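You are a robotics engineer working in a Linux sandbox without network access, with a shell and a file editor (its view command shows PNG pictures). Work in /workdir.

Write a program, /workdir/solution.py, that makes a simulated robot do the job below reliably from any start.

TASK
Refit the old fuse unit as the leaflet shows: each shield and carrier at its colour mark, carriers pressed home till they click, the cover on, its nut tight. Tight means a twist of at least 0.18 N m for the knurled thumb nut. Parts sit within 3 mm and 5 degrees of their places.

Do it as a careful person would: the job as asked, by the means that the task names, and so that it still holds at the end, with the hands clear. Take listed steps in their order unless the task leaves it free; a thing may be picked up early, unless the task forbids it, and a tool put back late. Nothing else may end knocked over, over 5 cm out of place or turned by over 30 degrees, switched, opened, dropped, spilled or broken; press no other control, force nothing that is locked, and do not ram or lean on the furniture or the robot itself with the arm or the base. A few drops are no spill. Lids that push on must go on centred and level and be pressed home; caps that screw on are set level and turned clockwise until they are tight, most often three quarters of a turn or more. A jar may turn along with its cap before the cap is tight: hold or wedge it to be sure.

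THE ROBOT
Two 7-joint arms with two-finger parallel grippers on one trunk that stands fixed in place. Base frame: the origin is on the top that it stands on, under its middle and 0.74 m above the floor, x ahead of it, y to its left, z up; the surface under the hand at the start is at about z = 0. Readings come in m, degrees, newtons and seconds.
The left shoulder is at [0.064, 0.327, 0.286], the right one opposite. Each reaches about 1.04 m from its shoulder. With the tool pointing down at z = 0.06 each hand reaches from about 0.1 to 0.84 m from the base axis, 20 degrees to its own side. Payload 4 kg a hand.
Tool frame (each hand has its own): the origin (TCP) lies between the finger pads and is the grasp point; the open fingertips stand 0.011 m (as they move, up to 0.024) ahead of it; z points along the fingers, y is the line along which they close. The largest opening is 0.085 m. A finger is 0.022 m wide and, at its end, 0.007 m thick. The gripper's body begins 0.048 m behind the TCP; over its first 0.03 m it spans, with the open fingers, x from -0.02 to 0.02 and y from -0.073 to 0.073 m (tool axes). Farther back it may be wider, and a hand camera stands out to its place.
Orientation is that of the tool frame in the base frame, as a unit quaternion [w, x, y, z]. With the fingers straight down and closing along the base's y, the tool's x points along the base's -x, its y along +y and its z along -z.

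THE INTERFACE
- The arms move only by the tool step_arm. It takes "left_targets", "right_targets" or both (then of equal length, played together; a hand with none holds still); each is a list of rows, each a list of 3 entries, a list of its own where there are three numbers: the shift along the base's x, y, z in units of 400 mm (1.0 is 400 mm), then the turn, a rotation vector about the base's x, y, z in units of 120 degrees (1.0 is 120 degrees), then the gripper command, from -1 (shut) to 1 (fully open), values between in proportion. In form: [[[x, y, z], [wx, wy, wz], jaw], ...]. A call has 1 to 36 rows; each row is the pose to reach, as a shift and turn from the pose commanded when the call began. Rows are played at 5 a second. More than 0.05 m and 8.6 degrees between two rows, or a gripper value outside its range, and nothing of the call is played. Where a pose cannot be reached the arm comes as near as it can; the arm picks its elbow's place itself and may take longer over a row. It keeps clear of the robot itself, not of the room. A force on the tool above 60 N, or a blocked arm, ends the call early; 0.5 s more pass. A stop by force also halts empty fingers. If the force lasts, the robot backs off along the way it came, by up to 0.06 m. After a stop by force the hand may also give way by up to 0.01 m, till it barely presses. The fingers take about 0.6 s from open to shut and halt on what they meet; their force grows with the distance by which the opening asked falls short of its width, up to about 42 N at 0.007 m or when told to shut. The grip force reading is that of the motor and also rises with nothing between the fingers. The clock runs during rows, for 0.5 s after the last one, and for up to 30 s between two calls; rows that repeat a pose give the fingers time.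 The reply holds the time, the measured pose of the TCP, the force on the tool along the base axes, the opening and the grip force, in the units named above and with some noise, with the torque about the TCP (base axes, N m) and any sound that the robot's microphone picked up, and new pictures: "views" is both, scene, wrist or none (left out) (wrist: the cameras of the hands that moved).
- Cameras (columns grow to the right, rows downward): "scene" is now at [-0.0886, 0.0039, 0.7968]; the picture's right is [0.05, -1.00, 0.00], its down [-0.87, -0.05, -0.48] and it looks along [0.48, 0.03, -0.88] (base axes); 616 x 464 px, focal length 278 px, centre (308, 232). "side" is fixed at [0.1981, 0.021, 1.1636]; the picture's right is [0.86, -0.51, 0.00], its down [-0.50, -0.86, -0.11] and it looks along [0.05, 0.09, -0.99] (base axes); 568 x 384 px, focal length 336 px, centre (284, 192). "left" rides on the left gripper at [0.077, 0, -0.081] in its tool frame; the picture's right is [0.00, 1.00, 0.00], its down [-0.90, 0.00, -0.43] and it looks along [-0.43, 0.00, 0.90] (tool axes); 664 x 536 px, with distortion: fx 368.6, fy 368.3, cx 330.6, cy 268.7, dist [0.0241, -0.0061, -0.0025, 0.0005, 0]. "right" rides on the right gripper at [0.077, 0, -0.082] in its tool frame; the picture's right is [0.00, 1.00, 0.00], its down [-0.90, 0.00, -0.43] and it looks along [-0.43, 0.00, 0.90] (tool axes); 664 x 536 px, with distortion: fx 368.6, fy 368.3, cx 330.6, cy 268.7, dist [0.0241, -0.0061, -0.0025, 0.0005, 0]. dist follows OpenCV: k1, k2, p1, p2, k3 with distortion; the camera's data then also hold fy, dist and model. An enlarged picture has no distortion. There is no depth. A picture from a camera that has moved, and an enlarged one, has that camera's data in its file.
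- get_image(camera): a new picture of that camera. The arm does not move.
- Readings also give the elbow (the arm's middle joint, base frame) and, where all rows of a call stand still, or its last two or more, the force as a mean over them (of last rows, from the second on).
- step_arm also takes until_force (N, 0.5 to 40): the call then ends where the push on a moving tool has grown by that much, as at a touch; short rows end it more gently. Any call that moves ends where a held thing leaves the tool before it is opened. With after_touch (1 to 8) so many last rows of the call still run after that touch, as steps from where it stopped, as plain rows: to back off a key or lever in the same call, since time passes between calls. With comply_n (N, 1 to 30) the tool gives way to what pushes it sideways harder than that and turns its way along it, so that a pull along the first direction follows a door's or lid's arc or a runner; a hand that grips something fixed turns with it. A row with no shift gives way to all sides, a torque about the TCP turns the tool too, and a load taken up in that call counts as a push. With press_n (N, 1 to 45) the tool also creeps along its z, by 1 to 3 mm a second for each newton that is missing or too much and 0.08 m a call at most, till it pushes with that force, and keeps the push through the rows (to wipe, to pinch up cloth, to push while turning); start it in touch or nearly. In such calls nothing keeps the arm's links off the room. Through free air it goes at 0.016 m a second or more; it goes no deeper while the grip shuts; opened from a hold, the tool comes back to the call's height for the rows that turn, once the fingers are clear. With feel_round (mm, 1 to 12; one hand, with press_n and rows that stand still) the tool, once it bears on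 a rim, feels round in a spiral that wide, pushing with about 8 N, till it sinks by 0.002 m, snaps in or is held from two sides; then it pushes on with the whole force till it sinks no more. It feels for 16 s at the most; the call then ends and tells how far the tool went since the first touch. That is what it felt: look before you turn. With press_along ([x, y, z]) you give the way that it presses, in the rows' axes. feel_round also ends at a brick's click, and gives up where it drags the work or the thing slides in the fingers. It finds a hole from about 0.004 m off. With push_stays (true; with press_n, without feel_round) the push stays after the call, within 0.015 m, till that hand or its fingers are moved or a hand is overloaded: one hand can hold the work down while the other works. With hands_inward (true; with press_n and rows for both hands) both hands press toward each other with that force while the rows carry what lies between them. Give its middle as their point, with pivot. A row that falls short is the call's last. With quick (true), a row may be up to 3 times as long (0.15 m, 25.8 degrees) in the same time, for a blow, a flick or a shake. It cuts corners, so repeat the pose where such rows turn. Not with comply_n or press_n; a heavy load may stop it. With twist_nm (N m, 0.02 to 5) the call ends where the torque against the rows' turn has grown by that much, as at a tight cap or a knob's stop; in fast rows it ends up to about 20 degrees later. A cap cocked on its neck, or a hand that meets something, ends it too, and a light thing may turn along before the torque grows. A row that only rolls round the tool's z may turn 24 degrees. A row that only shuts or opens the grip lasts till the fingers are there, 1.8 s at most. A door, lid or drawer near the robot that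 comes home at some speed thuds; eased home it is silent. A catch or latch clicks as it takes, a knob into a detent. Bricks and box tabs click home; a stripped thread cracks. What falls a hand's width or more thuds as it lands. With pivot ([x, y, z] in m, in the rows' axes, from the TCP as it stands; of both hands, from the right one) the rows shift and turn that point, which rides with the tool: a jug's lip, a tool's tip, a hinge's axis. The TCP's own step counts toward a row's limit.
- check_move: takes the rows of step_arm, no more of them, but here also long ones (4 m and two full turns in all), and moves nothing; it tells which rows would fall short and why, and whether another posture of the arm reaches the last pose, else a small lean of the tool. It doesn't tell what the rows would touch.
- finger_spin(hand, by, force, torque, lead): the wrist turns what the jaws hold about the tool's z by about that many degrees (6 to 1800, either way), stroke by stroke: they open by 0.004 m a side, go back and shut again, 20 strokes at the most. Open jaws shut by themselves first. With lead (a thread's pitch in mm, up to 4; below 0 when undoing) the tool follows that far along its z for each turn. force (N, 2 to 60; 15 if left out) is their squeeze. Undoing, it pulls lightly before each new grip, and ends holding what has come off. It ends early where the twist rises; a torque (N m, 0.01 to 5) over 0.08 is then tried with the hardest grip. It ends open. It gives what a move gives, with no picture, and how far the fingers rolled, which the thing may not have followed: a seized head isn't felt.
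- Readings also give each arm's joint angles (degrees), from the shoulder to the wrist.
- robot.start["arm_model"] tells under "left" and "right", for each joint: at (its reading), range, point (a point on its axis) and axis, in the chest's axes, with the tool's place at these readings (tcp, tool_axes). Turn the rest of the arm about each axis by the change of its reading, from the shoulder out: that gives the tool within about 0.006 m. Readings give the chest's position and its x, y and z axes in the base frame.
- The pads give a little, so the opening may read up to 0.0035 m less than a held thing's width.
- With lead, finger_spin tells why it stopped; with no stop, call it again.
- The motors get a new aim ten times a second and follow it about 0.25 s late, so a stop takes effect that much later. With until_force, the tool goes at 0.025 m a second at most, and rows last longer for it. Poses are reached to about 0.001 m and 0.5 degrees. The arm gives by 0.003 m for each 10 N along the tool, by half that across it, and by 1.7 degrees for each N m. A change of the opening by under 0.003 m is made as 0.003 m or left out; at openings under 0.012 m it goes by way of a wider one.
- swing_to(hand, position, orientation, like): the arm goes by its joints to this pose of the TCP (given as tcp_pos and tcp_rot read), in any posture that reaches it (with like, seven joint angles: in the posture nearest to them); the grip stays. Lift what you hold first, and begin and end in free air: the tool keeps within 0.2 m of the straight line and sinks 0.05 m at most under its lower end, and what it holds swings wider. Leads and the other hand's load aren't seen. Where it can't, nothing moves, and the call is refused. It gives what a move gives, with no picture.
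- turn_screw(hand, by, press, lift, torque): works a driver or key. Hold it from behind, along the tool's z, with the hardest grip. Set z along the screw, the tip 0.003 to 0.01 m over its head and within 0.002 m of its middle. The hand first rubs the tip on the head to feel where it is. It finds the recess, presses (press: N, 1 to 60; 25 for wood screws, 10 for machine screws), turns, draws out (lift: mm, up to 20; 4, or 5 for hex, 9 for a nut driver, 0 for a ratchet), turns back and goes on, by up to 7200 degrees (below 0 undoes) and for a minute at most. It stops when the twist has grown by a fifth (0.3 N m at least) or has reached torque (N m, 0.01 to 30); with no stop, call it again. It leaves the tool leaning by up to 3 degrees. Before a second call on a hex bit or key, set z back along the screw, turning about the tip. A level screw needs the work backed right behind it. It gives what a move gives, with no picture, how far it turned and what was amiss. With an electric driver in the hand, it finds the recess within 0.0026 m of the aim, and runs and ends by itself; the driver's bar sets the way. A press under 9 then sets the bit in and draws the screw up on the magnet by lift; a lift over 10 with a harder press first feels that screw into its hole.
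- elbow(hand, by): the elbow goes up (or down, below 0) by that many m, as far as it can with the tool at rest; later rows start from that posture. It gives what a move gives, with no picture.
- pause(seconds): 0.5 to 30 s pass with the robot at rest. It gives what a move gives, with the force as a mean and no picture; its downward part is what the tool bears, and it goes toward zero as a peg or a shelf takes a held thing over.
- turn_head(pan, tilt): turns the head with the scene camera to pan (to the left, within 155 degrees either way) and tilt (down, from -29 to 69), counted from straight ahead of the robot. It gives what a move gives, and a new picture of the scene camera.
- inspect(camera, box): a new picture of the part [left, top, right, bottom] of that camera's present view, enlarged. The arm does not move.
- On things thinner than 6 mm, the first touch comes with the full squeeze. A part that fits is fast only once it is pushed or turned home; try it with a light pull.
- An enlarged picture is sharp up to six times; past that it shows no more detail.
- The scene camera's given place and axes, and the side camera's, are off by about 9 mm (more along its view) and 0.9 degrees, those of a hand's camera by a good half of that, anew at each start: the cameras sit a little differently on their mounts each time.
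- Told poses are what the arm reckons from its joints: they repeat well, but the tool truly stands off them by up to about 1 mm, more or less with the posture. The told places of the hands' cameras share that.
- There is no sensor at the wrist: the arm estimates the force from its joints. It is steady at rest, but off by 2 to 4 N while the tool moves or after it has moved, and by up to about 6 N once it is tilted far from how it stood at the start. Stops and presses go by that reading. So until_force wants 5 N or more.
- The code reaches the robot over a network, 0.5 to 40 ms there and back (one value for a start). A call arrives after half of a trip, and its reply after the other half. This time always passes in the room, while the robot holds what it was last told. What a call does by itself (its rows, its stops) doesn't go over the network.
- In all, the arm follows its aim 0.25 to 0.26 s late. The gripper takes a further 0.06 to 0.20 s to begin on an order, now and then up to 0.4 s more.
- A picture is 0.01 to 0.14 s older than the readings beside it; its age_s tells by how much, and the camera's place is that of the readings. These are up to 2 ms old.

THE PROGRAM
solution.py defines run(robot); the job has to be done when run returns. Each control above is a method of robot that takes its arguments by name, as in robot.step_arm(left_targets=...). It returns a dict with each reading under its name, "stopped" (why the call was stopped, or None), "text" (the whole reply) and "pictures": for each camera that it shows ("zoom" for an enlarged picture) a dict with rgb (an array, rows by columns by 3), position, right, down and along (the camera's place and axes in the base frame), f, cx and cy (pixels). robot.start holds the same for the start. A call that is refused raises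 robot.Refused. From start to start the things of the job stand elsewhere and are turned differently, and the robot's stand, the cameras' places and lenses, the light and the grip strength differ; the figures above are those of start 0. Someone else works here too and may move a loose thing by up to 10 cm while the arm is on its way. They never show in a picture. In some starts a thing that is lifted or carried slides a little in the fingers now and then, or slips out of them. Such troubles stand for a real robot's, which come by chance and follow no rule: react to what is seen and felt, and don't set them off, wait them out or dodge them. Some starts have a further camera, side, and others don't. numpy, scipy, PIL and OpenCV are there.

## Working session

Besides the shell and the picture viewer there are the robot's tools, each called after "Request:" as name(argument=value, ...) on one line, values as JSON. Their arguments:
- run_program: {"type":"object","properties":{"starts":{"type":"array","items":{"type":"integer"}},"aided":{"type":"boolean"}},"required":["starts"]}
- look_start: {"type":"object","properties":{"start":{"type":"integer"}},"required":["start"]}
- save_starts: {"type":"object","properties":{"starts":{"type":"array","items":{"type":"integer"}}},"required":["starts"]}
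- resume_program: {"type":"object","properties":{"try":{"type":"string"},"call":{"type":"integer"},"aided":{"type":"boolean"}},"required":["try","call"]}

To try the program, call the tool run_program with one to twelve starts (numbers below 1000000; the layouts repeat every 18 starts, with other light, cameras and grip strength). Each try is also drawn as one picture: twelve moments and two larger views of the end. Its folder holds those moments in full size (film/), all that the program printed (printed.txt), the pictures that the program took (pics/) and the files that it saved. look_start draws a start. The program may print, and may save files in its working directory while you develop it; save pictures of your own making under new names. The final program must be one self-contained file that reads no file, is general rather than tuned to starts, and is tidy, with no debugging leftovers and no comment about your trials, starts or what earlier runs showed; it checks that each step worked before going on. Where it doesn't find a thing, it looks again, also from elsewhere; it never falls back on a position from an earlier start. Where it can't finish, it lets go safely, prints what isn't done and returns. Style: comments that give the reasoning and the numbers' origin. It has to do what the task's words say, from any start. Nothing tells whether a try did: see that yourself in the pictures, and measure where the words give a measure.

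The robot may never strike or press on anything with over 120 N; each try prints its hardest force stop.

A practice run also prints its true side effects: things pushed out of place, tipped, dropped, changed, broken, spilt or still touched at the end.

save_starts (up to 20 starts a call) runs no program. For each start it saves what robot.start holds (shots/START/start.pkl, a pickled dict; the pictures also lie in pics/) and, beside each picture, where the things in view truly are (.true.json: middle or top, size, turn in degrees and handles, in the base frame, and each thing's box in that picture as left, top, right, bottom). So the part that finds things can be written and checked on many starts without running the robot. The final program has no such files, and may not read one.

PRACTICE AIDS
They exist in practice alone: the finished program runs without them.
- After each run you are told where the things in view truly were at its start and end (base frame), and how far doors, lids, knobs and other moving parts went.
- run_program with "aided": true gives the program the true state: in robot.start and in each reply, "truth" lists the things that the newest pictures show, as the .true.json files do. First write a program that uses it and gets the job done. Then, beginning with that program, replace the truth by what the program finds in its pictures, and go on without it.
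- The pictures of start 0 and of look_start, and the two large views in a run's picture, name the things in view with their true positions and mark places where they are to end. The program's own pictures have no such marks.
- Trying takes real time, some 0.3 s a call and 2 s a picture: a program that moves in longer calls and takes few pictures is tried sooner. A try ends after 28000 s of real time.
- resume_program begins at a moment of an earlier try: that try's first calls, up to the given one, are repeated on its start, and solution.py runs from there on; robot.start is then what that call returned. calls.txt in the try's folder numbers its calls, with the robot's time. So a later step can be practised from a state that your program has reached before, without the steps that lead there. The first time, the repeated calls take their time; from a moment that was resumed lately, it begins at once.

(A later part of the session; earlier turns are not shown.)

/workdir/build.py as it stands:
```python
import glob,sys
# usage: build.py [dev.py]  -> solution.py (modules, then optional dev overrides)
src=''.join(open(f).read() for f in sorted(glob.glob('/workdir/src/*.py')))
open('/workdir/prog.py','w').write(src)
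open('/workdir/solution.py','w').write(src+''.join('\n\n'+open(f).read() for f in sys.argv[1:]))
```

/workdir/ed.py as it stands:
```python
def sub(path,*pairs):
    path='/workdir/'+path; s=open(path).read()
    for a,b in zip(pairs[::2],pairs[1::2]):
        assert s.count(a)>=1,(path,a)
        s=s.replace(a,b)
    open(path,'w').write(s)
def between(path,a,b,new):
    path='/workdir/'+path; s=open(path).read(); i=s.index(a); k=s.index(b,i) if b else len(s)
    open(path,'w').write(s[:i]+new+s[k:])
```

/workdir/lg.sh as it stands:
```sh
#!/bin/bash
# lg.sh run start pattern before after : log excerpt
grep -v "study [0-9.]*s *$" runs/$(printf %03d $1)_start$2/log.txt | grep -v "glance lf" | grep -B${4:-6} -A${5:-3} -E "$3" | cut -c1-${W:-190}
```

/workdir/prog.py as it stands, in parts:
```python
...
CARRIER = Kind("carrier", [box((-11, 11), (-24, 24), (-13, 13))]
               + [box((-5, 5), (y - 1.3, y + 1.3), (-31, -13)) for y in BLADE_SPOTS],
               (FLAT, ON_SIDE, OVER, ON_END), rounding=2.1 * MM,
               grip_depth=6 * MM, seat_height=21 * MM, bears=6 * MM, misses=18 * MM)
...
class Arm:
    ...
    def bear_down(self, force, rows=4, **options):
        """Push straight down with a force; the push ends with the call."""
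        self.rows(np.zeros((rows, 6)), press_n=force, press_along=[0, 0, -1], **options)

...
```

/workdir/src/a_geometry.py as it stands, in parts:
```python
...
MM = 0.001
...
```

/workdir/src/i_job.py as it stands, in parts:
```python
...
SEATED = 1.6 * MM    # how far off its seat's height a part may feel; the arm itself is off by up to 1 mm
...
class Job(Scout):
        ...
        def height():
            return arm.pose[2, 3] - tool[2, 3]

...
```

Request:
run_program(starts=[6,7,8,9,10,11], aided=true)

```text
start 6: the program ran to its end; ended at 1431 s after 758 calls; force stops 0; side effects: none; picture: runs/020_start6/film.png
truly, at the start (base frame, m): fuse shield middle [0.091, 0.011, 0.006], turned -130.0 degrees; fuse shield middle [0.235, 0.381, 0.006], turned 131.0 degrees; fuse shield middle [0.126, 0.155, 0.006], turned -59.0 degrees; fuse shield middle [0.264, 0.195, 0.006], turned 37.0 degrees; fuse shield middle [0.011, 0.202, 0.006], turned 60.0 degrees; fuse shield middle [0.275, 0.271, 0.006], turned -121.0 degrees; fuse cover middle [0.423, 0.226, 0.029], turned -83.0 degrees; fuse carrier middle [0.422, -0.401, 0.026], turned -102.0 degrees; fuse carrier middle [0.075, -0.171, 0.011], turned 48.0 degrees; fuse carrier middle [0.411, -0.453, 0.026], turned -102.0 degrees; fuse carrier middle [0.168, -0.324, 0.011], turned 37.0 degrees; fuse carrier middle [0.433, -0.349, 0.026], turned -102.0 degrees; knurled thumb nut middle [0.138, -0.59, 0.008], turned -96.0 degrees; carrier holder middle [0.382, -0.393, 0.011], turned -102.0 degrees; fuse unit leaflet middle [0.598, 0.002, 0.133], turned -91.0 degrees
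truly, at the end (base frame, m): fuse shield middle [0.295, 0.083, 0.044], turned -90.0 degrees; fuse shield middle [0.295, 0.04, 0.044], turned 90.0 degrees; fuse shield middle [0.295, -0.001, 0.044], turned -90.0 degrees; fuse shield middle [0.295, -0.05, 0.044], turned 90.0 degrees; fuse shield middle [0.295, -0.091, 0.044], turned -90.0 degrees; fuse shield middle [0.295, -0.133, 0.044], turned -91.0 degrees; fuse cover middle [0.295, -0.024, 0.071], turned -90.0 degrees; fuse carrier middle [0.295, 0.084, 0.054], turned -90.0 degrees; fuse carrier middle [0.295, 0.04, 0.054], turned 90.0 degrees; fuse carrier middle [0.295, 0.0, 0.054], turned -90.0 degrees; fuse carrier middle [0.295, -0.05, 0.054], turned 90.0 degrees; fuse carrier middle [0.295, -0.133, 0.054], turned -91.0 degrees; knurled thumb nut middle [0.295, -0.025, 0.093], turned -29.0 degrees
t340 c194 Trying again: no clear way for the right arm
t1431 c753 The fuse unit is refitted.
real 1291 cpu 76 sim 1431.3

start 7: the program ran to its end; ended at 1295 s after 672 calls; force stops 0; side effects: none; picture: runs/020_start7/film.png
truly, at the start (base frame, m): fuse shield middle [0.118, 0.076, 0.006], turned -64.0 degrees; fuse shield middle [0.359, 0.336, 0.006], turned -60.0 degrees; fuse shield middle [0.255, 0.193, 0.006], turned -82.0 degrees; fuse shield middle [0.228, 0.13, 0.006], turned -67.0 degrees; fuse shield middle [0.343, 0.241, 0.006], turned -11.0 degrees; fuse shield middle [0.394, 0.112, 0.006], turned -12.0 degrees; fuse cover middle [0.551, 0.194, 0.029], turned -46.0 degrees; fuse carrier middle [0.363, -0.459, 0.026], turned -90.0 degrees; fuse carrier middle [0.226, -0.384, 0.011], turned 36.0 degrees; fuse carrier middle [0.318, -0.593, 0.011], turned 49.0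 degrees; fuse carrier middle [0.199, -0.611, 0.011], turned -2.0 degrees; fuse carrier middle [0.363, -0.406, 0.026], turned -90.0 degrees; fuse unit leaflet middle [0.538, -0.323, 0.133], turned -90.0 degrees; carrier holder middle [0.322, -0.46, 0.011], turned -90.0 degrees
truly, at the end (base frame, m): fuse shield middle [0.295, -0.017, 0.044], turned -90.0 degrees; fuse shield middle [0.295, -0.059, 0.044], turned -90.0 degrees; fuse shield middle [0.295, -0.101, 0.044], turned -90.0 degrees; fuse shield middle [0.295, -0.149, 0.044], turned -90.0 degrees; fuse shield middle [0.295, -0.191, 0.044], turned -90.0 degrees; fuse shield middle [0.295, -0.234, 0.044], turned -90.0 degrees; fuse cover middle [0.295, -0.126, 0.071], turned -90.0 degrees; fuse carrier middle [0.295, -0.016, 0.054], turned -90.0 degrees; fuse carrier middle [0.295, -0.058, 0.054], turned 90.0 degrees; fuse carrier middle [0.295, -0.101, 0.054], turned -90.0 degrees; fuse carrier middle [0.295, -0.148, 0.054], turned -90.0 degrees; fuse carrier middle [0.295, -0.19, 0.054], turned -90.0 degrees; fuse carrier middle [0.295, -0.233, 0.054], turned -90.0 degrees; knurled thumb nut middle [0.295, -0.125, 0.093], turned 80.0 degrees
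t1295 c669 The fuse unit is refitted.
real 1179 cpu 62 sim 1294.8

start 8: the program ran to its end; ended at 1347 s after 719 calls; force stops 0; side effects: none; picture: runs/020_start8/film.png
truly, at the start (base frame, m): fuse shield middle [0.205, 0.418, 0.006], turned -62.0 degrees; fuse shield middle [0.334, 0.589, 0.006], turned 174.0 degrees; fuse shield middle [0.075, 0.519, 0.006], turned 101.0 degrees; fuse shield middle [0.356, 0.403, 0.006], turned -86.0 degrees; fuse shield middle [0.339, 0.503, 0.006], turned -63.0 degrees; fuse cover middle [0.458, 0.49, 0.029], turned -97.0 degrees; fuse carrier middle [0.354, -0.148, 0.026], turned -87.0 degrees; fuse carrier middle [0.148, -0.016, 0.011], turned -61.0 degrees; fuse carrier middle [0.46, -0.144, 0.011], turned -17.0 degrees; fuse carrier middle [0.272, -0.152, 0.026], turned -87.0 degrees; fuse carrier middle [0.305, -0.279, 0.011], turned -33.0 degrees; fuse carrier middle [0.351, -0.095, 0.026], turned -87.0 degrees; knurled thumb nut middle [0.197, -0.334, 0.008], turned -5.0 degrees; fuse unit leaflet middle [0.63, 0.121, 0.133], turned -92.0 degrees; carrier holder middle [0.313, -0.15, 0.011], turned -87.0 degrees
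truly, at the end (base frame, m): fuse shield middle [0.295, 0.282, 0.044], turned -90.0 degrees; fuse shield middle [0.295, 0.241, 0.044], turned 90.0 degrees; fuse shield middle [0.295, 0.151, 0.044], turned -90.0 degrees; fuse shield middle [0.295, 0.067, 0.044], turned -90.0 degrees; fuse cover middle [0.294, 0.176, 0.071], turned -90.0 degrees; fuse carrier middle [0.295, 0.282, 0.054], turned -90.0 degrees; fuse carrier middle [0.295, 0.241, 0.054], turned 89.0 degrees; fuse carrier middle [0.295, 0.198, 0.054], turned 89.0 degrees; fuse carrier middle [0.295, 0.15, 0.054], turned -90.0 degrees; fuse carrier middle [0.295, 0.108, 0.054], turned 90.0 degrees; fuse carrier middle [0.295, 0.067, 0.054], turned -90.0 degrees; knurled thumb nut middle [0.295, 0.175, 0.093], turned 75.0 degrees
t1296 c695 Trying again: the nut stands 1.7 mm over its seat
t1347 c716 The fuse unit is refitted.
real 1229 cpu 60 sim 1346.6

start 9: the program ran to its end; ended at 1199 s after 618 calls; force stops 0; side effects: none; picture: runs/020_start9/film.png
truly, at the start (base frame, m): fuse shield middle [0.162, 0.329, 0.006], turned 162.0 degrees; fuse shield middle [0.339, 0.654, 0.006], turned -129.0 degrees; fuse shield middle [0.072, 0.48, 0.006], turned 78.0 degrees; fuse shield middle [0.236, 0.517, 0.006], turned -98.0 degrees; fuse shield middle [0.106, 0.56, 0.006], turned 172.0 degrees; fuse shield middle [0.335, 0.52, 0.006], turned -74.0 degrees; fuse cover middle [0.526, 0.6, 0.029], turned -136.0 degrees; fuse carrier middle [0.364, -0.071, 0.026], turned -63.0 degrees; fuse carrier middle [0.267, -0.06, 0.026], turned -63.0 degrees; fuse carrier middle [0.387, -0.118, 0.026], turned -63.0 degrees; fuse carrier middle [0.104, -0.005, 0.011], turned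 -164.0 degrees; fuse carrier middle [0.116, -0.119, 0.011], turned -10.0 degrees; fuse carrier middle [0.34, -0.024, 0.026], turned -63.0 degrees; knurled thumb nut middle [0.273, -0.234, 0.008], turned -156.0 degrees; carrier holder middle [0.327, -0.089, 0.011], turned -63.0 degrees; fuse unit leaflet middle [0.616, 0.146, 0.133], turned -81.0 degrees
truly, at the end (base frame, m): fuse shield middle [0.295, 0.383, 0.044], turned 90.0 degrees; fuse shield middle [0.295, 0.341, 0.044], turned 90.0 degrees; fuse shield middle [0.295, 0.298, 0.044], turned -90.0 degrees; fuse shield middle [0.295, 0.251, 0.044], turned -90.0 degrees; fuse shield middle [0.295, 0.209, 0.044], turned 90.0 degrees; fuse shield middle [0.295, 0.166, 0.044], turned -90.0 degrees; fuse cover middle [0.295, 0.276, 0.071], turned 90.0 degrees; fuse carrier middle [0.295, 0.382, 0.054], turned 90.0 degrees; fuse carrier middle [0.295, 0.341, 0.054], turned -91.0 degrees; fuse carrier middle [0.295, 0.298, 0.054], turned -90.0 degrees; fuse carrier middle [0.295, 0.251, 0.054], turned 90.0 degrees; fuse carrier middle [0.295, 0.209, 0.054], turned 90.0 degrees; fuse carrier middle [0.295, 0.166, 0.054], turned -90.0 degrees; knurled thumb nut middle [0.295, 0.275, 0.093], turned -89.0 degrees
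t106 c42 Trying again: the fingers did not close on the grey shield
t608 c364 Trying again: the green carrier left the fingers
t1199 c618 The fuse unit is refitted.
real 1045 cpu 51 sim 1198.7

start 10: the program ran to its end; ended at 1274 s after 667 calls; force stops 0; side effects: none; picture: runs/020_start10/film.png
truly, at the start (base frame, m): fuse shield middle [0.087, 0.047, 0.006], turned -27.0 degrees; fuse shield middle [0.353, 0.188, 0.006], turned -91.0 degrees; fuse shield middle [0.152, 0.159, 0.006], turned 53.0 degrees; fuse shield middle [0.354, 0.12, 0.006], turned -69.0 degrees; fuse shield middle [0.323, 0.313, 0.006], turned 132.0 degrees; fuse shield middle [0.265, 0.164, 0.006], turned -125.0 degrees; fuse cover middle [0.496, 0.203, 0.029], turned 84.0 degrees; fuse carrier middle [0.346, -0.458, 0.026], turned -90.0 degrees; fuse carrier middle [0.262, -0.361, 0.022], turned -106.0 degrees; fuse carrier middle [0.453, -0.524, 0.011], turned 94.0 degrees; fuse carrier middle [0.157, -0.409, 0.022], turned -167.0 degrees; fuse carrier middle [0.264, -0.511, 0.026], turned -90.0 degrees; fuse carrier middle [0.436, -0.398, 0.011], turned -42.0 degrees; knurled thumb nut middle [0.192, -0.54, 0.008], turned 76.0 degrees; fuse unit leaflet middle [0.603, -0.199, 0.133], turned -85.0 degrees; carrier holder middle [0.305, -0.458, 0.011], turned -90.0 degrees
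truly, at the end (base frame, m): fuse shield middle [0.295, -0.017, 0.044], turned -90.0 degrees; fuse shield middle [0.295, -0.059, 0.044], turned -90.0 degrees; fuse shield middle [0.295, -0.101, 0.044], turned 90.0 degrees; fuse shield middle [0.295, -0.149, 0.044], turned -90.0 degrees; fuse shield middle [0.295, -0.191, 0.044], turned 90.0 degrees; fuse shield middle [0.295, -0.233, 0.044], turned -90.0 degrees; fuse cover middle [0.295, -0.124, 0.071], turned 90.0 degrees; fuse carrier middle [0.295, -0.016, 0.054], turned -90.0 degrees; fuse carrier middle [0.295, -0.06, 0.054], turned -90.0 degrees; fuse carrier middle [0.295, -0.1, 0.054], turned 90.0 degrees; fuse carrier middle [0.295, -0.148, 0.054], turned -90.0 degrees; fuse carrier middle [0.295, -0.19, 0.054], turned -90.0 degrees; fuse carrier middle [0.295, -0.234, 0.054], turned 90.0 degrees; knurled thumb nut middle [0.295, -0.125, 0.093], turned 144.0 degrees
t355 c198 Trying again: the red shield left the fingers
t1274 c667 The fuse unit is refitted.
real 1202 cpu 62 sim 1274.0

start 11: the program ran to its end; ended at 1137 s after 594 calls; force stops 0; side effects: none; picture: runs/020_start11/film.png
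truly, at the start (base frame, m): fuse shield middle [0.078, -0.107, 0.006], turned -107.0 degrees; fuse shield middle [0.304, 0.163, 0.006], turned 167.0 degrees; fuse shield middle [0.184, 0.056, 0.006], turned -154.0 degrees; fuse shield middle [0.322, -0.014, 0.006], turned -91.0 degrees; fuse shield middle [0.131, 0.175, 0.006], turned 27.0 degrees; fuse shield middle [0.273, 0.079, 0.006], turned 148.0 degrees; fuse cover middle [0.43, 0.055, 0.029], turned 96.0 degrees; fuse carrier middle [0.491, -0.483, 0.011], turned -67.0 degrees; fuse carrier middle [0.252, -0.527, 0.026], turned -98.0 degrees; fuse carrier middle [0.319, -0.643, 0.026], turned -98.0 degrees; fuse carrier middle [0.245, -0.579, 0.026], turned -98.0 degrees; fuse carrier middle [0.238, -0.632, 0.026], turned -98.0 degrees; fuse carrier middle [0.406, -0.544, 0.011], turned 90.0 degrees; knurled thumb nut middle [0.119, -0.617, 0.008], turned -111.0 degrees; carrier holder middle [0.285, -0.585, 0.011], turned -98.0 degrees; fuse unit leaflet middle [0.61, -0.204, 0.133], turned -94.0 degrees
truly, at the end (base frame, m): fuse shield middle [0.295, -0.117, 0.044], turned -90.0 degrees; fuse shield middle [0.295, -0.159, 0.044], turned 90.0 degrees; fuse shield middle [0.295, -0.201, 0.044], turned -90.0 degrees; fuse shield middle [0.295, -0.249, 0.044], turned -90.0 degrees; fuse shield middle [0.295, -0.291, 0.044], turned -90.0 degrees; fuse shield middle [0.295, -0.333, 0.044], turned 90.0 degrees; fuse cover middle [0.296, -0.225, 0.071], turned 90.0 degrees; fuse carrier middle [0.295, -0.117, 0.054], turned 90.0 degrees; fuse carrier middle [0.295, -0.159, 0.054], turned -91.0 degrees; fuse carrier middle [0.295, -0.2, 0.054], turned -90.0 degrees; fuse carrier middle [0.295, -0.249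, 0.054], turned -90.0 degrees; fuse carrier middle [0.295, -0.29, 0.054], turned -90.0 degrees; fuse carrier middle [0.295, -0.334, 0.054], turned -90.0 degrees; knurled thumb nut middle [0.295, -0.225, 0.093], turned -73.0 degrees; carrier holder middle [0.285, -0.585, 0.011], turned -97.0 degrees
t1136 c593 The fuse unit is refitted.
real 1064 cpu 49 sim 1136.5
```

```bash
cd /workdir; grep -A60 "=== advance  nut" runs/020_start8/log.txt | grep -v "glance\|study" | cut -c1-210 | tail -48
```

```text
[s129 c595 t954] === advance  nut
   plan .nuF(197,-335,10|0.90) left stage [ 140.  -180.     9.8] lean 20 w26 o48 flaw0.0 1.1s
   plan .nuF(197,-335,10|1.00) left stage [ 140.  -180.     9.8] lean 20 w26 o48 flaw0.0 1.0s
[s133 c610 t981]   load nut shift [-0.3  0.2  0.1] [-0.   1.1 -0. ] share 0.66 3 w 0.0255
   lower gap -0.4 off [ 0.7 -0.  -0.4] [-0.2  0.2  0. ] F [-1.8  2.5  7.9] t 990.6
   let go left [ 355.2 -154.   -32.5]
[s134 c619 t994] === advance  nut
   plan .nuF(141,-180,9|1.00) left FINAL lean 0 w26 o48 flaw0.0 0.4s
   plan .nuF(141,-180,10|0.79) left FINAL lean 0 w26 o48 flaw0.0 0.4s
[s138 c633 t1012]   load nut shift [-0.1  0.3 -0.2] [-0.   0.4 -0. ] share 0.98 3 w 0.0255
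   unit [0.  0.2 0.1] [ 0.1 -0.  -0.1]
   stopped: in row 4 (left hand): the force on the tool changed by as much as was asked step_arm c 639
   lower gap 6.5 off [-0.2 -0.3  6.5] [-0.2  0.1 -0.2] F [-1.4  1.4  7.8] t 1021.3
   let go left [ 0.4  0.2 58.8]
[s139 c644 t1027]   check [0.7 0.6 5.6] [-0.1 -0.   0.4] 0.86
   call {'by': 120, 'lead': 0.8, 'torque': 0.25} z 111.8-> [295.9 174.9 112.7] [-3.1  1.6  3.1] [ -0.  22. -42. 131.  26.  35. 119.] ['fingers rolled: 120.0', 'strokes: 2']
   call {'by': 120, 'lead': 0.8, 'torque': 0.25} z 112.6-> [296.1 174.9 112.2] [-0.5 -0.5  2.8] [ -5.  24. -49. 131.  31.  37. 113.] ['fingers rolled: 120.0', 'strokes: 2']
   call {'by': 120, 'lead': 0.8, 'torque': 0.25} z 112.2-> [296.2 174.9 111.7] [-1.1  0.9  0.6] [ -7.  25. -51. 131.  33.  37. 111.] ['fingers rolled: 120.0', 'strokes: 2']
   call {'by': 120, 'lead': 0.8, 'torque': 0.25} z 112.4-> [296.2 174.9 112.1] [-0.4 -0.4  0.8] [ -8.  26. -53. 130.  34.  39. 110.] ['fingers rolled: 120.0', 'strokes: 2']
   call {'by': 120, 'lead': 0.8, 'torque': 0.25} z 113.0-> [296.8 175.  112.8] [-1.9 -0.3  1.4] [ -8.  26. -53. 131.  34.  38. 109.] ['fingers rolled: 120.0', 'strokes: 2']
   call {'by': 120, 'lead': 0.8, 'torque': 0.25} z 113.0-> [296.4 175.2 112.5] [-2.   1.7  0. ] [ -8.  26. -54. 131.  34.  38. 110.] ['fingers rolled: 120.0', 'strokes: 2']
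   call {'by': 120, 'lead': 0.8, 'torque': 0.25} z 111.5-> [295.9 174.9 112.3] [0.3 1.2 2.3] [ -8.  26. -53. 131.  34.  39. 109.] ['fingers rolled: 120.0', 'strokes: 2']
   call {'by': 120, 'lead': 0.8, 'torque': 0.25} z 112.2-> [296.5 174.9 111.6] [-1.   0.3  1.7] [ -8.  26. -53. 131.  35.  38. 109.] ['fingers rolled: 120.0', 'strokes: 2']
   call {'by': 120, 'lead': 0.8, 'torque': 0.25} z 113.2-> [296.4 175.  112.4] [-0.6 -0.3  1.6] [ -8.  26. -54. 131.  35.  38. 109.] ['fingers rolled: 120.0', 'strokes: 2']
   call {'by': 120, 'lead': 0.8, 'torque': 0.25} z 112.5-> [295.8 174.8 112. ] [-0.5  0.5  2.1] [ -8.  26. -54. 131.  35.  38. 109.] ['fingers rolled: 120.0', 'strokes: 2']
   call {'by': 120, 'lead': 0.8, 'torque': 0.25} z 113.3-> [296.8 174.9 113. ] [-0.9 -0.2  1.8] [ -8.  26. -54. 131.  35.  38. 109.] ['fingers rolled: 120.0', 'strokes: 2']
   call {'by': 120, 'lead': 0.8, 'torque': 0.25} z 112.2-> [296.  175.1 111.6] [0.1 0.9 0.5] [ -8.  26. -54. 131.  35.  38. 108.] ['fingers rolled: 120.0', 'strokes: 2']
   call {'by': 120, 'lead': 0.8, 'torque': 0.25} z 112.7-> [296.2 175.  112.4] [-1.9  1.1  0.1] [ -8.  26. -54. 131.  35.  38. 108.] ['fingers rolled: 120.0', 'strokes: 2']
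   call {'by': 120, 'lead': 0.8, 'torque': 0.25} z 112.6-> [295.8 174.9 112.2] [-0.8  0.1  0.5] [ -9.  26. -54. 131.  35.  38. 108.] ['fingers rolled: 120.0', 'strokes: 2']
   call {'by': 120, 'lead': 0.8, 'torque': 0.25} z 113.0-> [296.6 174.9 112.5] [-0.9  1.2  1.4] [ -8.  26. -54. 131.  35.  38. 108.] ['fingers rolled: 120.0', 'strokes: 2']
   call {'by': 120, 'lead': 0.8, 'torque': 0.25} z 112.0-> [296.7 174.9 111.7] [-0.3 -0.2  0. ] [ -9.  26. -54. 131.  35.  38. 108.] ['fingers rolled: 120.0', 'strokes: 2']
   call {'by': 120, 'lead': 0.8, 'torque': 0.25} z 112.7-> [296.6 174.9 112.4] [-1.5  1.2  2.1] [ -8.  26. -54. 131.  36.  38. 108.] ['fingers rolled: 120.0', 'strokes: 2']
   stopped: t at the wrist rose to the torque asked for finger_spin c 683
   call {'by': 120, 'lead': 0.8, 'torque': 0.25} z 112.0-> [295.9 174.8 112. ] [-1.3  1.4  2.3] [  7.  20. -32. 132.  18.  33.  46.] ['fingers rolled: 87.0', 'strokes: 3']
   stopped: t at the wrist rose to the torque asked for finger_spin c 685
   call {'by': 120, 'lead': 0.8, 'torque': 0.25} z 112.4-> [295.8 175.1 112.4] [-1.8  1.9  1. ] [ 15.  18. -23. 132.  13.  32.  20.] ['fingers rolled: 1.0', 'strokes: 2']
   PRESS nut 1.7
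Trying again: the nut stands 1.7 mm over its seat
[s140 c695 t1296] === advance  nut
   plan .nuF(295,175,101|0.79) left FINAL lean 0 w26 o48 flaw0.0 1.0s
[s142 c699 t1301]   check [0.4 0.5 1.2] [-0.   0.   0.2] 0.81
   stopped: t at the wrist rose to the torque asked for finger_spin c 704
   call {'by': 120, 'lead': 0.8, 'torque': 0.25} z 112.3-> [295.6 176.1 112.3] [-1.6  1.6  2.3] [ 26.  16.  -9. 132.   5.  31.  45.] ['fingers rolled: 22.0', 'strokes: 2']
   PRESS nut 0.6
The fuse unit is refitted.
```

```bash
cd /workdir && W=200 ./lg.sh 20 6 "no clear way" 6 6; echo ----; W=200 ./lg.sh 20 9 "left the fingers" 6 10; echo ----; W=200 ./lg.sh 20 10 "left the fingers" 6 10; grep -h "SWING FAILED" runs/020_*/log.txt | cut -c1-200
```

```text
   lower gap 0.9 off [ 0.6 -0.4  0.9] [ 0.  -0.2 -0.1] F [-0.1 -1.1  7.9] t 323.5
   let go right [107.    0.    2.4]
[s49 c187 t327]   check [-0.6 -0.2 -0.5] [-0.1 -0.  -0.2] 0.97
   PRESS shield -0.5
[s50 c192 t336] === advance grey shield
   plan gy.shF(12,203,6|0.83) right stage [180. 220.   6.] lean 20 w52 o74 flaw0.0 2.6s
Trying again: no clear way for the right arm
[s52 c194 t340] === advance red shield
   plan rd.shF(236,381,6|0.80) right stage [220. 260.   6.] lean 10 w52 o74 flaw0.0 0.5s
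[s54 c197 t352] study 0.3s rd.shF(235,379,6|0.91)
   plan rd.shF(235,379,6|0.91) right stage [260. 260.   6.] lean 10 w52 o74 flaw0.0 0.7s
[s56 c207 t367]   load red shield shift [ 0.7 -0.2  0.2] [ 0.   1.1 -0. ] share 0.9 3 w 0.052
   lower gap 0.0 off [ 1.1 -1.1  0. ] [-0.1 -0.7  0.4] F [-2.  -2.4  8.2] t 376.9
----
   let go left [ 496.  -113.5  -11.2]
[s82 c353 t593] === advance green carrier
   plan gn.caF(180,-220,31|0.95) left FINAL lean 0 w48 o70 flaw0.0 0.1s
[s84 c357 t597] study 0.5s .hoF(327,-89,10|0.22) gn.caF(180,-220,31|0.75) .nuF(273,-235,10|1.00)
   plan gn.caF(180,-220,31|0.75) left FINAL lean 0 w48 o70 flaw0.7 0.1s
   stopped: in row 5 (left hand): the held thing left the tool step_arm c 364
Trying again: the green carrier left the fingers
peek [ 179.5 -219.9    0. ]
[s85 c366 t610] study 0.7s .hoF(328,-89,10|0.44) gn.caF(179,-219,31|0.84) gy.caS(108,-118,11|0.52) .nuF(274,-235,10|1.00)
[s86 c366 t610] === advance grey carrier
   plan gy.caS(108,-118,11|0.73) left stage [300. 580.  31.] lean 20 w48 o70 flaw0.0 1.0s
[s88 c371 t621] study 0.3s gy.caS(107,-118,11|0.74)
   plan gy.caS(107,-118,11|0.74) left stage [300. 580.  31.] lean 20 w48 o70 flaw0.0 1.0s
[s90 c382 t641]   load grey carrier shift [ 0.4 -0.   0.2] [ 0.   0.5 -0.1] share 0.87 3 w 0.0479
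   lower gap 0.5 off [ 0.5 -0.2  0.5] [ 0.2  0.  -0.3] F [-2.5 -0.1  7.5] t 651.1
   let go left [-304.1    4.   -10.4]
[s91 c391 t654] === advance grey carrier
----
[s49 c185 t336] === advance red shield
   plan rd.shF(354,187,6|0.70) right FINAL lean 0 w52 o74 flaw0.0 0.2s
[s51 c189 t342] study 0.3s .coF(497,204,21|0.07) rd.shF(354,188,6|0.98)
   plan rd.shF(354,188,6|0.98) right FINAL lean 0 w52 o74 flaw0.0 0.2s
   heard thud swing_to c 198
   stopped: (right hand): the held thing left the tool swing_to c 198
   SWING FAILED right [59. 49. -2. 70.  2. 61. 28.] [ 49.  20.   0. 117.   0.  43.  41.] [356. 187. 106.] [296. -59. 143.] [106. 115. 122. 128. 133. 137. 141. 143. 143.] the red shield left the finger
Trying again: the red shield left the fingers
peek [335.8  39.6   0. ]
[s53 c200 t357] study 0.3s .coF(496,203,21|0.18) rd.shF(350,130,6|1.00)
[s54 c200 t357] === advance grey shield
   plan gy.shF(324,313,6|0.92) right FINAL lean 0 w52 o74 flaw0.0 0.2s
[s56 c204 t362] study 0.3s gy.shF(324,313,6|0.78)
   plan gy.shF(324,313,6|0.78) right FINAL lean 0 w52 o74 flaw0.0 0.2s
[s58 c214 t379]   load grey shield shift [-0.   0.1 -0.4] [ 0.  -0.8 -0. ] share 0.87 3 w 0.052
   unit [ 0.1 -0.3 -0.1] [0.1 0.  0.1]
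   stopped: in row 4 (right hand): the force on the tool changed by as much as was asked step_arm c 220
   lower gap 0.5 off [-0.4 -0.   0.5] [ 0.1 -0.1  0.2] F [-1.2 -0.5  8. ] t 389.3
   SWING FAILED right [59. 49. -2. 70.  2. 61. 28.] [ 49.  20.   0. 117.   0.  43.  41.] [356. 187. 106.] [296. -59. 143.] [106. 115. 122. 128. 133. 137. 141. 143. 143.] the red shield left the finger
```

```bash
cd /workdir && python3 - <<'E'
from ed import *
between('src/i_job.py','        # Push fits take up to 45 N. A carrier','        found = height()','''        # Push fits take up to 45 N. A carrier that gives no click under all of that, and yet stands
        # at its seat's height, has clicked before. Other parts only get a second, firmer touch.
        unlatched = kind is CARRIER
        for force in (25, 35, 45, 45) if unlatched else (14,):
            if height() < kind.bears + 4 * MM and (unlatched or height() > SEATED / 2):
                arm.bear_down(force, rows=8)
                unlatched &= "snap" not in str(arm.reply.get("heard"))
''')
E
python3 build.py snap.py dev.py; for s in 6 7 8 9 10 11; do grep -c "heard.*snap" runs/020_start$s/log.txt; grep PRESS runs/020_start$s/log.txt | awk '{printf "%s%s ", substr($2,1,2), $3}'; echo; done; grep -h "press_n': 45" runs/020_start*/log.txt | cut -c1-150
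```

```text
6
sh-0.6 sh-0.5 sh-0.6 sh-0.5 sh-0.7 sh-0.7 ca-0.7 ca-0.7 ca-0.6 ca-0.8 ca-0.6 ca-0.7 co-0.2 nu-0.2 
6
sh0.2 sh0.0 sh-0.2 sh-0.2 sh0.1 sh-0.4 ca-0.4 ca-0.5 ca-0.1 ca-0.1 ca-0.3 ca-0.4 co0.1 nu0.4 
6
sh-0.2 sh-0.2 sh-0.7 sh-0.1 sh-0.2 sh-0.1 ca0.0 ca-0.2 ca-0.2 ca-0.1 ca-0.4 ca0.0 co0.5 nu1.7 nu0.6 
6
sh-0.6 sh-0.5 sh-0.6 sh-0.7 sh-0.7 sh-0.5 ca-0.7 ca-0.9 ca-0.8 ca-0.8 ca-0.8 ca-0.7 co0.0 nu-0.0 
6
sh-0.7 sh-0.7 sh-0.7 sh-0.4 sh-0.4 sh-0.2 ca-0.6 ca-0.5 ca-0.5 ca-0.2 ca-0.4 ca-0.3 co0.3 nu0.3 
6
sh-1.6 sh-1.3 sh-1.3 sh-1.3 sh-1.5 sh-0.9 ca-1.3 ca-1.0 ca-1.1 ca-1.2 ca-1.0 ca-1.2 co-0.5 nu-0.3 
```

Request:
run_program(starts=[12,13,14,15,16,17], aided=true)

```text
start 12: the program ran to its end; ended at 1219 s after 639 calls; force stops 0; side effects: none; picture: runs/021_start12/film.png
truly, at the start (base frame, m): fuse shield middle [0.132, -0.006, 0.006], turned 177.0 degrees; fuse shield middle [0.386, 0.129, 0.006], turned -30.0 degrees; fuse shield middle [0.125, 0.087, 0.006], turned -18.0 degrees; fuse shield middle [0.232, 0.102, 0.006], turned -84.0 degrees; fuse shield middle [0.092, 0.176, 0.006], turned 54.0 degrees; fuse shield middle [0.255, 0.216, 0.006], turned -41.0 degrees; fuse cover middle [0.523, 0.152, 0.029], turned -67.0 degrees; fuse carrier middle [0.346, -0.458, 0.026], turned -90.0 degrees; fuse carrier middle [0.189, -0.36, 0.011], turned -54.0 degrees; fuse carrier middle [0.467, -0.519, 0.011], turned 97.0 degrees; fuse carrier middle [0.264, -0.458, 0.026], turned -90.0 degrees; fuse carrier middle [0.264, -0.511, 0.026], turned -90.0 degrees; fuse carrier middle [0.414, -0.336, 0.011], turned 172.0 degrees; knurled thumb nut middle [0.221, -0.582, 0.008], turned -29.0 degrees; fuse unit leaflet middle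 [0.577, -0.229, 0.133], turned -82.0 degrees; carrier holder middle [0.305, -0.458, 0.011], turned -90.0 degrees
truly, at the end (base frame, m): fuse shield middle [0.295, -0.017, 0.044], turned 90.0 degrees; fuse shield middle [0.295, -0.058, 0.044], turned -90.0 degrees; fuse shield middle [0.295, -0.1, 0.044], turned -90.0 degrees; fuse shield middle [0.295, -0.149, 0.044], turned -90.0 degrees; fuse shield middle [0.295, -0.191, 0.044], turned -90.0 degrees; fuse shield middle [0.295, -0.233, 0.044], turned -89.0 degrees; fuse cover middle [0.296, -0.125, 0.071], turned -90.0 degrees; fuse carrier middle [0.295, -0.016, 0.054], turned -90.0 degrees; fuse carrier middle [0.295, -0.058, 0.054], turned 90.0 degrees; fuse carrier middle [0.295, -0.1, 0.054], turned 91.0 degrees; fuse carrier middle [0.295, -0.148, 0.054], turned -90.0 degrees; fuse carrier middle [0.295, -0.19, 0.054], turned -90.0 degrees; fuse carrier middle [0.295, -0.233, 0.054], turned -89.0 degrees; knurled thumb nut middle [0.295, -0.125, 0.093], turned 48.0 degrees
t234 c132 Trying again: the fingers did not close on the red shield
t536 c328 Trying again: no clear way for the right arm
t1219 c638 The fuse unit is refitted.
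real 1241 cpu 53 sim 1219.2

start 13: the program ran to its end; ended at 1358 s after 711 calls; force stops 0; side effects: none; picture: runs/021_start13/film.png
truly, at the start (base frame, m): fuse shield middle [0.163, -0.034, 0.006], turned 18.0 degrees; fuse shield middle [0.352, 0.363, 0.006], turned 171.0 degrees; fuse shield middle [0.068, 0.1, 0.006], turned 137.0 degrees; fuse shield middle [0.209, 0.114, 0.006], turned -165.0 degrees; fuse shield middle [0.289, 0.315, 0.006], turned -15.0 degrees; fuse shield middle [0.278, 0.222, 0.006], turned 172.0 degrees; fuse cover middle [0.425, 0.154, 0.029], turned -75.0 degrees; fuse carrier middle [0.346, -0.458, 0.026], turned -90.0 degrees; fuse carrier middle [0.164, -0.34, 0.011], turned 84.0 degrees; fuse carrier middle [0.346, -0.511, 0.026], turned -90.0 degrees; fuse carrier middle [0.119, -0.436, 0.011], turned -169.0 degrees; fuse carrier middle [0.129, -0.51, 0.011], turned -93.0 degrees; fuse carrier middle [0.346, -0.405, 0.026], turned -90.0 degrees; knurled thumb nut middle [0.245, -0.62, 0.008], turned -59.0 degrees; fuse unit leaflet middle [0.501, -0.27, 0.133], turned -94.0 degrees; carrier holder middle [0.305, -0.458, 0.011], turned -90.0 degrees
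truly, at the end (base frame, m): fuse shield middle [0.295, -0.017, 0.044], turned -90.0 degrees; fuse shield middle [0.295, -0.06, 0.044], turned 90.0 degrees; fuse shield middle [0.295, -0.1, 0.044], turned 90.0 degrees; fuse shield middle [0.295, -0.149, 0.044], turned 90.0 degrees; fuse shield middle [0.295, -0.191, 0.044], turned -90.0 degrees; fuse shield middle [0.295, -0.233, 0.044], turned 90.0 degrees; fuse cover middle [0.295, -0.124, 0.071], turned -90.0 degrees; fuse carrier middle [0.295, -0.016, 0.054], turned 90.0 degrees; fuse carrier middle [0.295, -0.06, 0.054], turned -90.0 degrees; fuse carrier middle [0.295, -0.1, 0.054], turned -90.0 degrees; fuse carrier middle [0.295, -0.148, 0.054], turned -90.0 degrees; fuse carrier middle [0.295, -0.19, 0.054], turned -90.0 degrees; fuse carrier middle [0.295, -0.232, 0.054], turned -90.0 degrees; knurled thumb nut middle [0.295, -0.125, 0.093], turned 21.0 degrees
t1358 c711 The fuse unit is refitted.
real 1455 cpu 70 sim 1358.0

start 14: the program ran to its end; ended at 1259 s after 678 calls; force stops 0; side effects: none; picture: runs/021_start14/film.png
truly, at the start (base frame, m): fuse shield middle [0.158, 0.332, 0.006], turned 44.0 degrees; fuse shield middle [0.365, 0.576, 0.006], turned 132.0 degrees; fuse shield middle [0.198, 0.452, 0.006], turned 34.0 degrees; fuse shield middle [0.301, 0.388, 0.006], turned -23.0 degrees; fuse shield middle [0.263, 0.566, 0.006], turned -91.0 degrees; fuse shield middle [0.371, 0.493, 0.006], turned -87.0 degrees; fuse cover middle [0.507, 0.493, 0.029], turned 103.0 degrees; fuse carrier middle [0.389, -0.135, 0.026], turned -76.0 degrees; fuse carrier middle [0.154, 0.003, 0.011], turned -120.0 degrees; fuse carrier middle [0.402, -0.187, 0.026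], turned -76.0 degrees; fuse carrier middle [0.054, -0.115, 0.011], turned -71.0 degrees; fuse carrier middle [0.086, -0.221, 0.011], turned 46.0 degrees; fuse carrier middle [0.376, -0.084, 0.026], turned -76.0 degrees; knurled thumb nut middle [0.251, -0.322, 0.008], turned -27.0 degrees; fuse unit leaflet middle [0.599, 0.06, 0.133], turned -79.0 degrees; carrier holder middle [0.35, -0.146, 0.011], turned -76.0 degrees
truly, at the end (base frame, m): fuse shield middle [0.295, 0.283, 0.044], turned 90.0 degrees; fuse shield middle [0.295, 0.24, 0.044], turned 90.0 degrees; fuse shield middle [0.295, 0.199, 0.044], turned 90.0 degrees; fuse shield middle [0.295, 0.151, 0.044], turned -90.0 degrees; fuse shield middle [0.295, 0.066, 0.044], turned -90.0 degrees; fuse cover middle [0.294, 0.176, 0.071], turned 90.0 degrees; fuse carrier middle [0.295, 0.283, 0.054], turned -90.0 degrees; fuse carrier middle [0.295, 0.24, 0.054], turned 90.0 degrees; fuse carrier middle [0.295, 0.2, 0.054], turned -90.0 degrees; fuse carrier middle [0.295, 0.152, 0.054], turned -90.0 degrees; fuse carrier middle [0.295, 0.108, 0.054], turned 90.0 degrees; fuse carrier middle [0.295, 0.066, 0.054], turned -90.0 degrees; knurled thumb nut middle [0.295, 0.175, 0.093], turned 38.0 degrees
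t1259 c677 The fuse unit is refitted.
real 1267 cpu 49 sim 1259.3

start 15: the program ran to its end; ended at 1492 s after 814 calls; force stops 0; side effects: none; picture: runs/021_start15/film.png
truly, at the start (base frame, m): fuse shield middle [0.147, -0.155, 0.006], turned 136.0 degrees; fuse shield middle [0.327, 0.154, 0.006], turned 164.0 degrees; fuse shield middle [0.158, -0.048, 0.006], turned -103.0 degrees; fuse shield middle [0.259, 0.031, 0.006], turned -175.0 degrees; fuse shield middle [0.23, 0.105, 0.006], turned -103.0 degrees; fuse shield middle [0.315, 0.062, 0.006], turned -90.0 degrees; fuse cover middle [0.496, 0.085, 0.029], turned 144.0 degrees; fuse carrier middle [0.346, -0.558, 0.026], turned -90.0 degrees; fuse carrier middle [0.234, -0.502, 0.026], turned 81.0 degrees; fuse carrier middle [0.453, -0.639, 0.011], turned 36.0 degrees; fuse carrier middle [0.124, -0.57, 0.011], turned -143.0 degrees; fuse carrier middle [0.317, -0.659, 0.011], turned -93.0 degrees; fuse carrier middle [0.346, -0.505, 0.026], turned -90.0 degrees; knurled thumb nut middle [0.373, -0.759, 0.008], turned -39.0 degrees; carrier holder middle [0.305, -0.558, 0.011], turned -90.0 degrees; fuse unit leaflet middle [0.535, -0.338, 0.133], turned -78.0 degrees
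truly, at the end (base frame, m): fuse shield middle [0.295, -0.117, 0.044], turned 90.0 degrees; fuse shield middle [0.295, -0.159, 0.044], turned 90.0 degrees; fuse shield middle [0.295, -0.201, 0.044], turned -90.0 degrees; fuse shield middle [0.295, -0.249, 0.044], turned 90.0 degrees; fuse shield middle [0.295, -0.291, 0.044], turned -90.0 degrees; fuse shield middle [0.295, -0.333, 0.044], turned -90.0 degrees; fuse cover middle [0.295, -0.224, 0.071], turned 90.0 degrees; fuse carrier middle [0.295, -0.116, 0.054], turned -90.0 degrees; fuse carrier middle [0.295, -0.158, 0.054], turned 91.0 degrees; fuse carrier middle [0.295, -0.201, 0.054], turned -90.0 degrees; fuse carrier middle [0.295, -0.249, 0.054], turned -90.0 degrees; fuse carrier middle [0.295, -0.291, 0.054], turned -90.0 degrees; fuse carrier middle [0.295, -0.334, 0.054], turned -90.0 degrees; knurled thumb nut middle [0.295, -0.225, 0.093], turned 17.0 degrees; carrier holder middle [0.302, -0.557, 0.011], turned -89.0 degrees
t220 c113 Trying again: the fingers did not close on the blue shield
t375 c217 Trying again: the blue shield left the fingers
t462 c271 Trying again: the red carrier left the fingers
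t664 c406 Trying again: the fingers did not close on the grey carrier
t776 c474 Trying again: the red carrier left the fingers
t800 c490 Trying again: the fingers did not close on the grey carrier
t936 c585 Trying again: the red carrier has slid in the fingers
t1492 c812 The fuse unit is refitted.
real 1561 cpu 84 sim 1492.2

start 16: the program ran to its end; ended at 1596 s after 852 calls; force stops 0; side effects: none; picture: runs/021_start16/film.png
truly, at the start (base frame, m): fuse shield middle [0.118, 0.169, 0.006], turned -130.0 degrees; fuse shield middle [0.253, 0.441, 0.006], turned 112.0 degrees; fuse shield middle [0.047, 0.249, 0.006], turned -77.0 degrees; fuse shield middle [0.374, 0.173, 0.006], turned -160.0 degrees; fuse shield middle [0.152, 0.359, 0.006], turned 19.0 degrees; fuse shield middle [0.226, 0.214, 0.006], turned -107.0 degrees; fuse cover middle [0.488, 0.267, 0.029], turned -74.0 degrees; fuse carrier middle [0.418, -0.315, 0.011], turned -177.0 degrees; fuse carrier middle [0.15, -0.246, 0.011], turned -17.0 degrees; fuse carrier middle [0.421, -0.395, 0.011], turned -86.0 degrees; fuse carrier middle [0.264, -0.358, 0.026], turned -90.0 degrees; fuse carrier middle [0.264, -0.411, 0.026], turned -90.0 degrees; fuse carrier middle [0.409, -0.131, 0.011], turned -155.0 degrees; knurled thumb nut middle [0.277, -0.513, 0.008], turned 107.0 degrees; fuse unit leaflet middle [0.565, -0.112, 0.133], turned -90.0 degrees; carrier holder middle [0.305, -0.358, 0.011], turned -90.0 degrees
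truly, at the end (base frame, m): fuse shield middle [0.295, 0.084, 0.044], turned -90.0 degrees; fuse shield middle [0.295, 0.04, 0.044], turned 90.0 degrees; fuse shield middle [0.295, 0.0, 0.044], turned -90.0 degrees; fuse shield middle [0.295, -0.05, 0.044], turned 90.0 degrees; fuse shield middle [0.295, -0.09, 0.044], turned 90.0 degrees; fuse shield middle [0.295, -0.132, 0.044], turned -90.0 degrees; fuse cover middle [0.295, -0.026, 0.071], turned -90.0 degrees; fuse carrier middle [0.295, 0.084, 0.054], turned 90.0 degrees; fuse carrier middle [0.295, 0.04, 0.054], turned 90.0 degrees; fuse carrier middle [0.295, 0.0, 0.054], turned -90.0 degrees; fuse carrier middle [0.295, -0.05, 0.054], turned -90.0 degrees; fuse carrier middle [0.295, -0.09, 0.054], turned -90.0 degrees; fuse carrier middle [0.295, -0.132, 0.054], turned -90.0 degrees; knurled thumb nut middle [0.295, -0.025, 0.093], turned -176.0 degrees
t429 c254 Trying again: the fingers did not close on the red shield
t1596 c850 The fuse unit is refitted.
real 1639 cpu 91 sim 1595.9

start 17: the program ran to its end; ended at 1230 s after 766 calls; force stops 0; side effects: none; picture: runs/021_start17/film.png
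truly, at the start (base frame, m): fuse shield middle [0.124, 0.194, 0.006], turned 118.0 degrees; fuse shield middle [0.23, 0.509, 0.006], turned -156.0 degrees; fuse shield middle [0.157, 0.261, 0.006], turned -68.0 degrees; fuse shield middle [0.306, 0.302, 0.006], turned 97.0 degrees; fuse shield middle [0.305, 0.437, 0.006], turned -173.0 degrees; fuse shield middle [0.379, 0.398, 0.006], turned -119.0 degrees; fuse cover middle [0.545, 0.284, 0.029], turned -60.0 degrees; fuse carrier middle [0.417, -0.239, 0.011], turned 110.0 degrees; fuse carrier middle [0.207, -0.186, 0.026], turned -104.0 degrees; fuse carrier middle [0.439, -0.366, 0.011], turned 139.0 degrees; fuse carrier middle [0.194, -0.238, 0.026], turned -104.0 degrees; fuse carrier middle [0.285, -0.4, 0.011], turned -99.0 degrees; fuse carrier middle [0.364, -0.158, 0.022], turned -14.0 degrees; knurled thumb nut middle [0.335, -0.473, 0.008], turned -126.0 degrees; fuse unit leaflet middle [0.575, -0.078, 0.133], turned -90.0 degrees; carrier holder middle [0.234, -0.248, 0.011], turned -104.0 degrees
truly, at the end (base frame, m): fuse shield middle [0.295, 0.183, 0.044], turned 90.0 degrees; fuse shield middle [0.295, 0.141, 0.044], turned 90.0 degrees; fuse shield middle [0.295, 0.099, 0.044], turned -90.0 degrees; fuse shield middle [0.295, 0.05, 0.044], turned 90.0 degrees; fuse shield middle [0.295, 0.009, 0.044], turned 90.0 degrees; fuse shield middle [0.295, -0.033, 0.044], turned 90.0 degrees; fuse cover middle [0.295, 0.074, 0.071], turned -90.0 degrees; fuse carrier middle [0.295, 0.184, 0.054], turned -90.0 degrees; fuse carrier middle [0.295, 0.14, 0.054], turned -90.0 degrees; fuse carrier middle [0.295, 0.1, 0.054], turned -90.0 degrees; fuse carrier middle [0.295, 0.05, 0.054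], turned -90.0 degrees; fuse carrier middle [0.295, 0.01, 0.054], turned -90.0 degrees; fuse carrier middle [0.295, -0.034, 0.054], turned -90.0 degrees; knurled thumb nut middle [0.295, 0.075, 0.099], turned -25.0 degrees
t239 c137 Trying again: the blue shield left the fingers
t268 c152 Trying again: the fingers did not close on the grey shield
t940 c569 Trying again: the nut left the fingers
t999 c604 Trying again: the  nut is nowhere to be seen
t1055 c644 Trying again: the  nut is nowhere to be seen
t1113 c684 Trying again: the  nut is nowhere to be seen
t1170 c724 Trying again: the  nut is nowhere to be seen
t1226 c764 Trying again: the  nut is nowhere to be seen
t1230 c766 Not done: nut
real 1397 cpu 89 sim 1230.5
```

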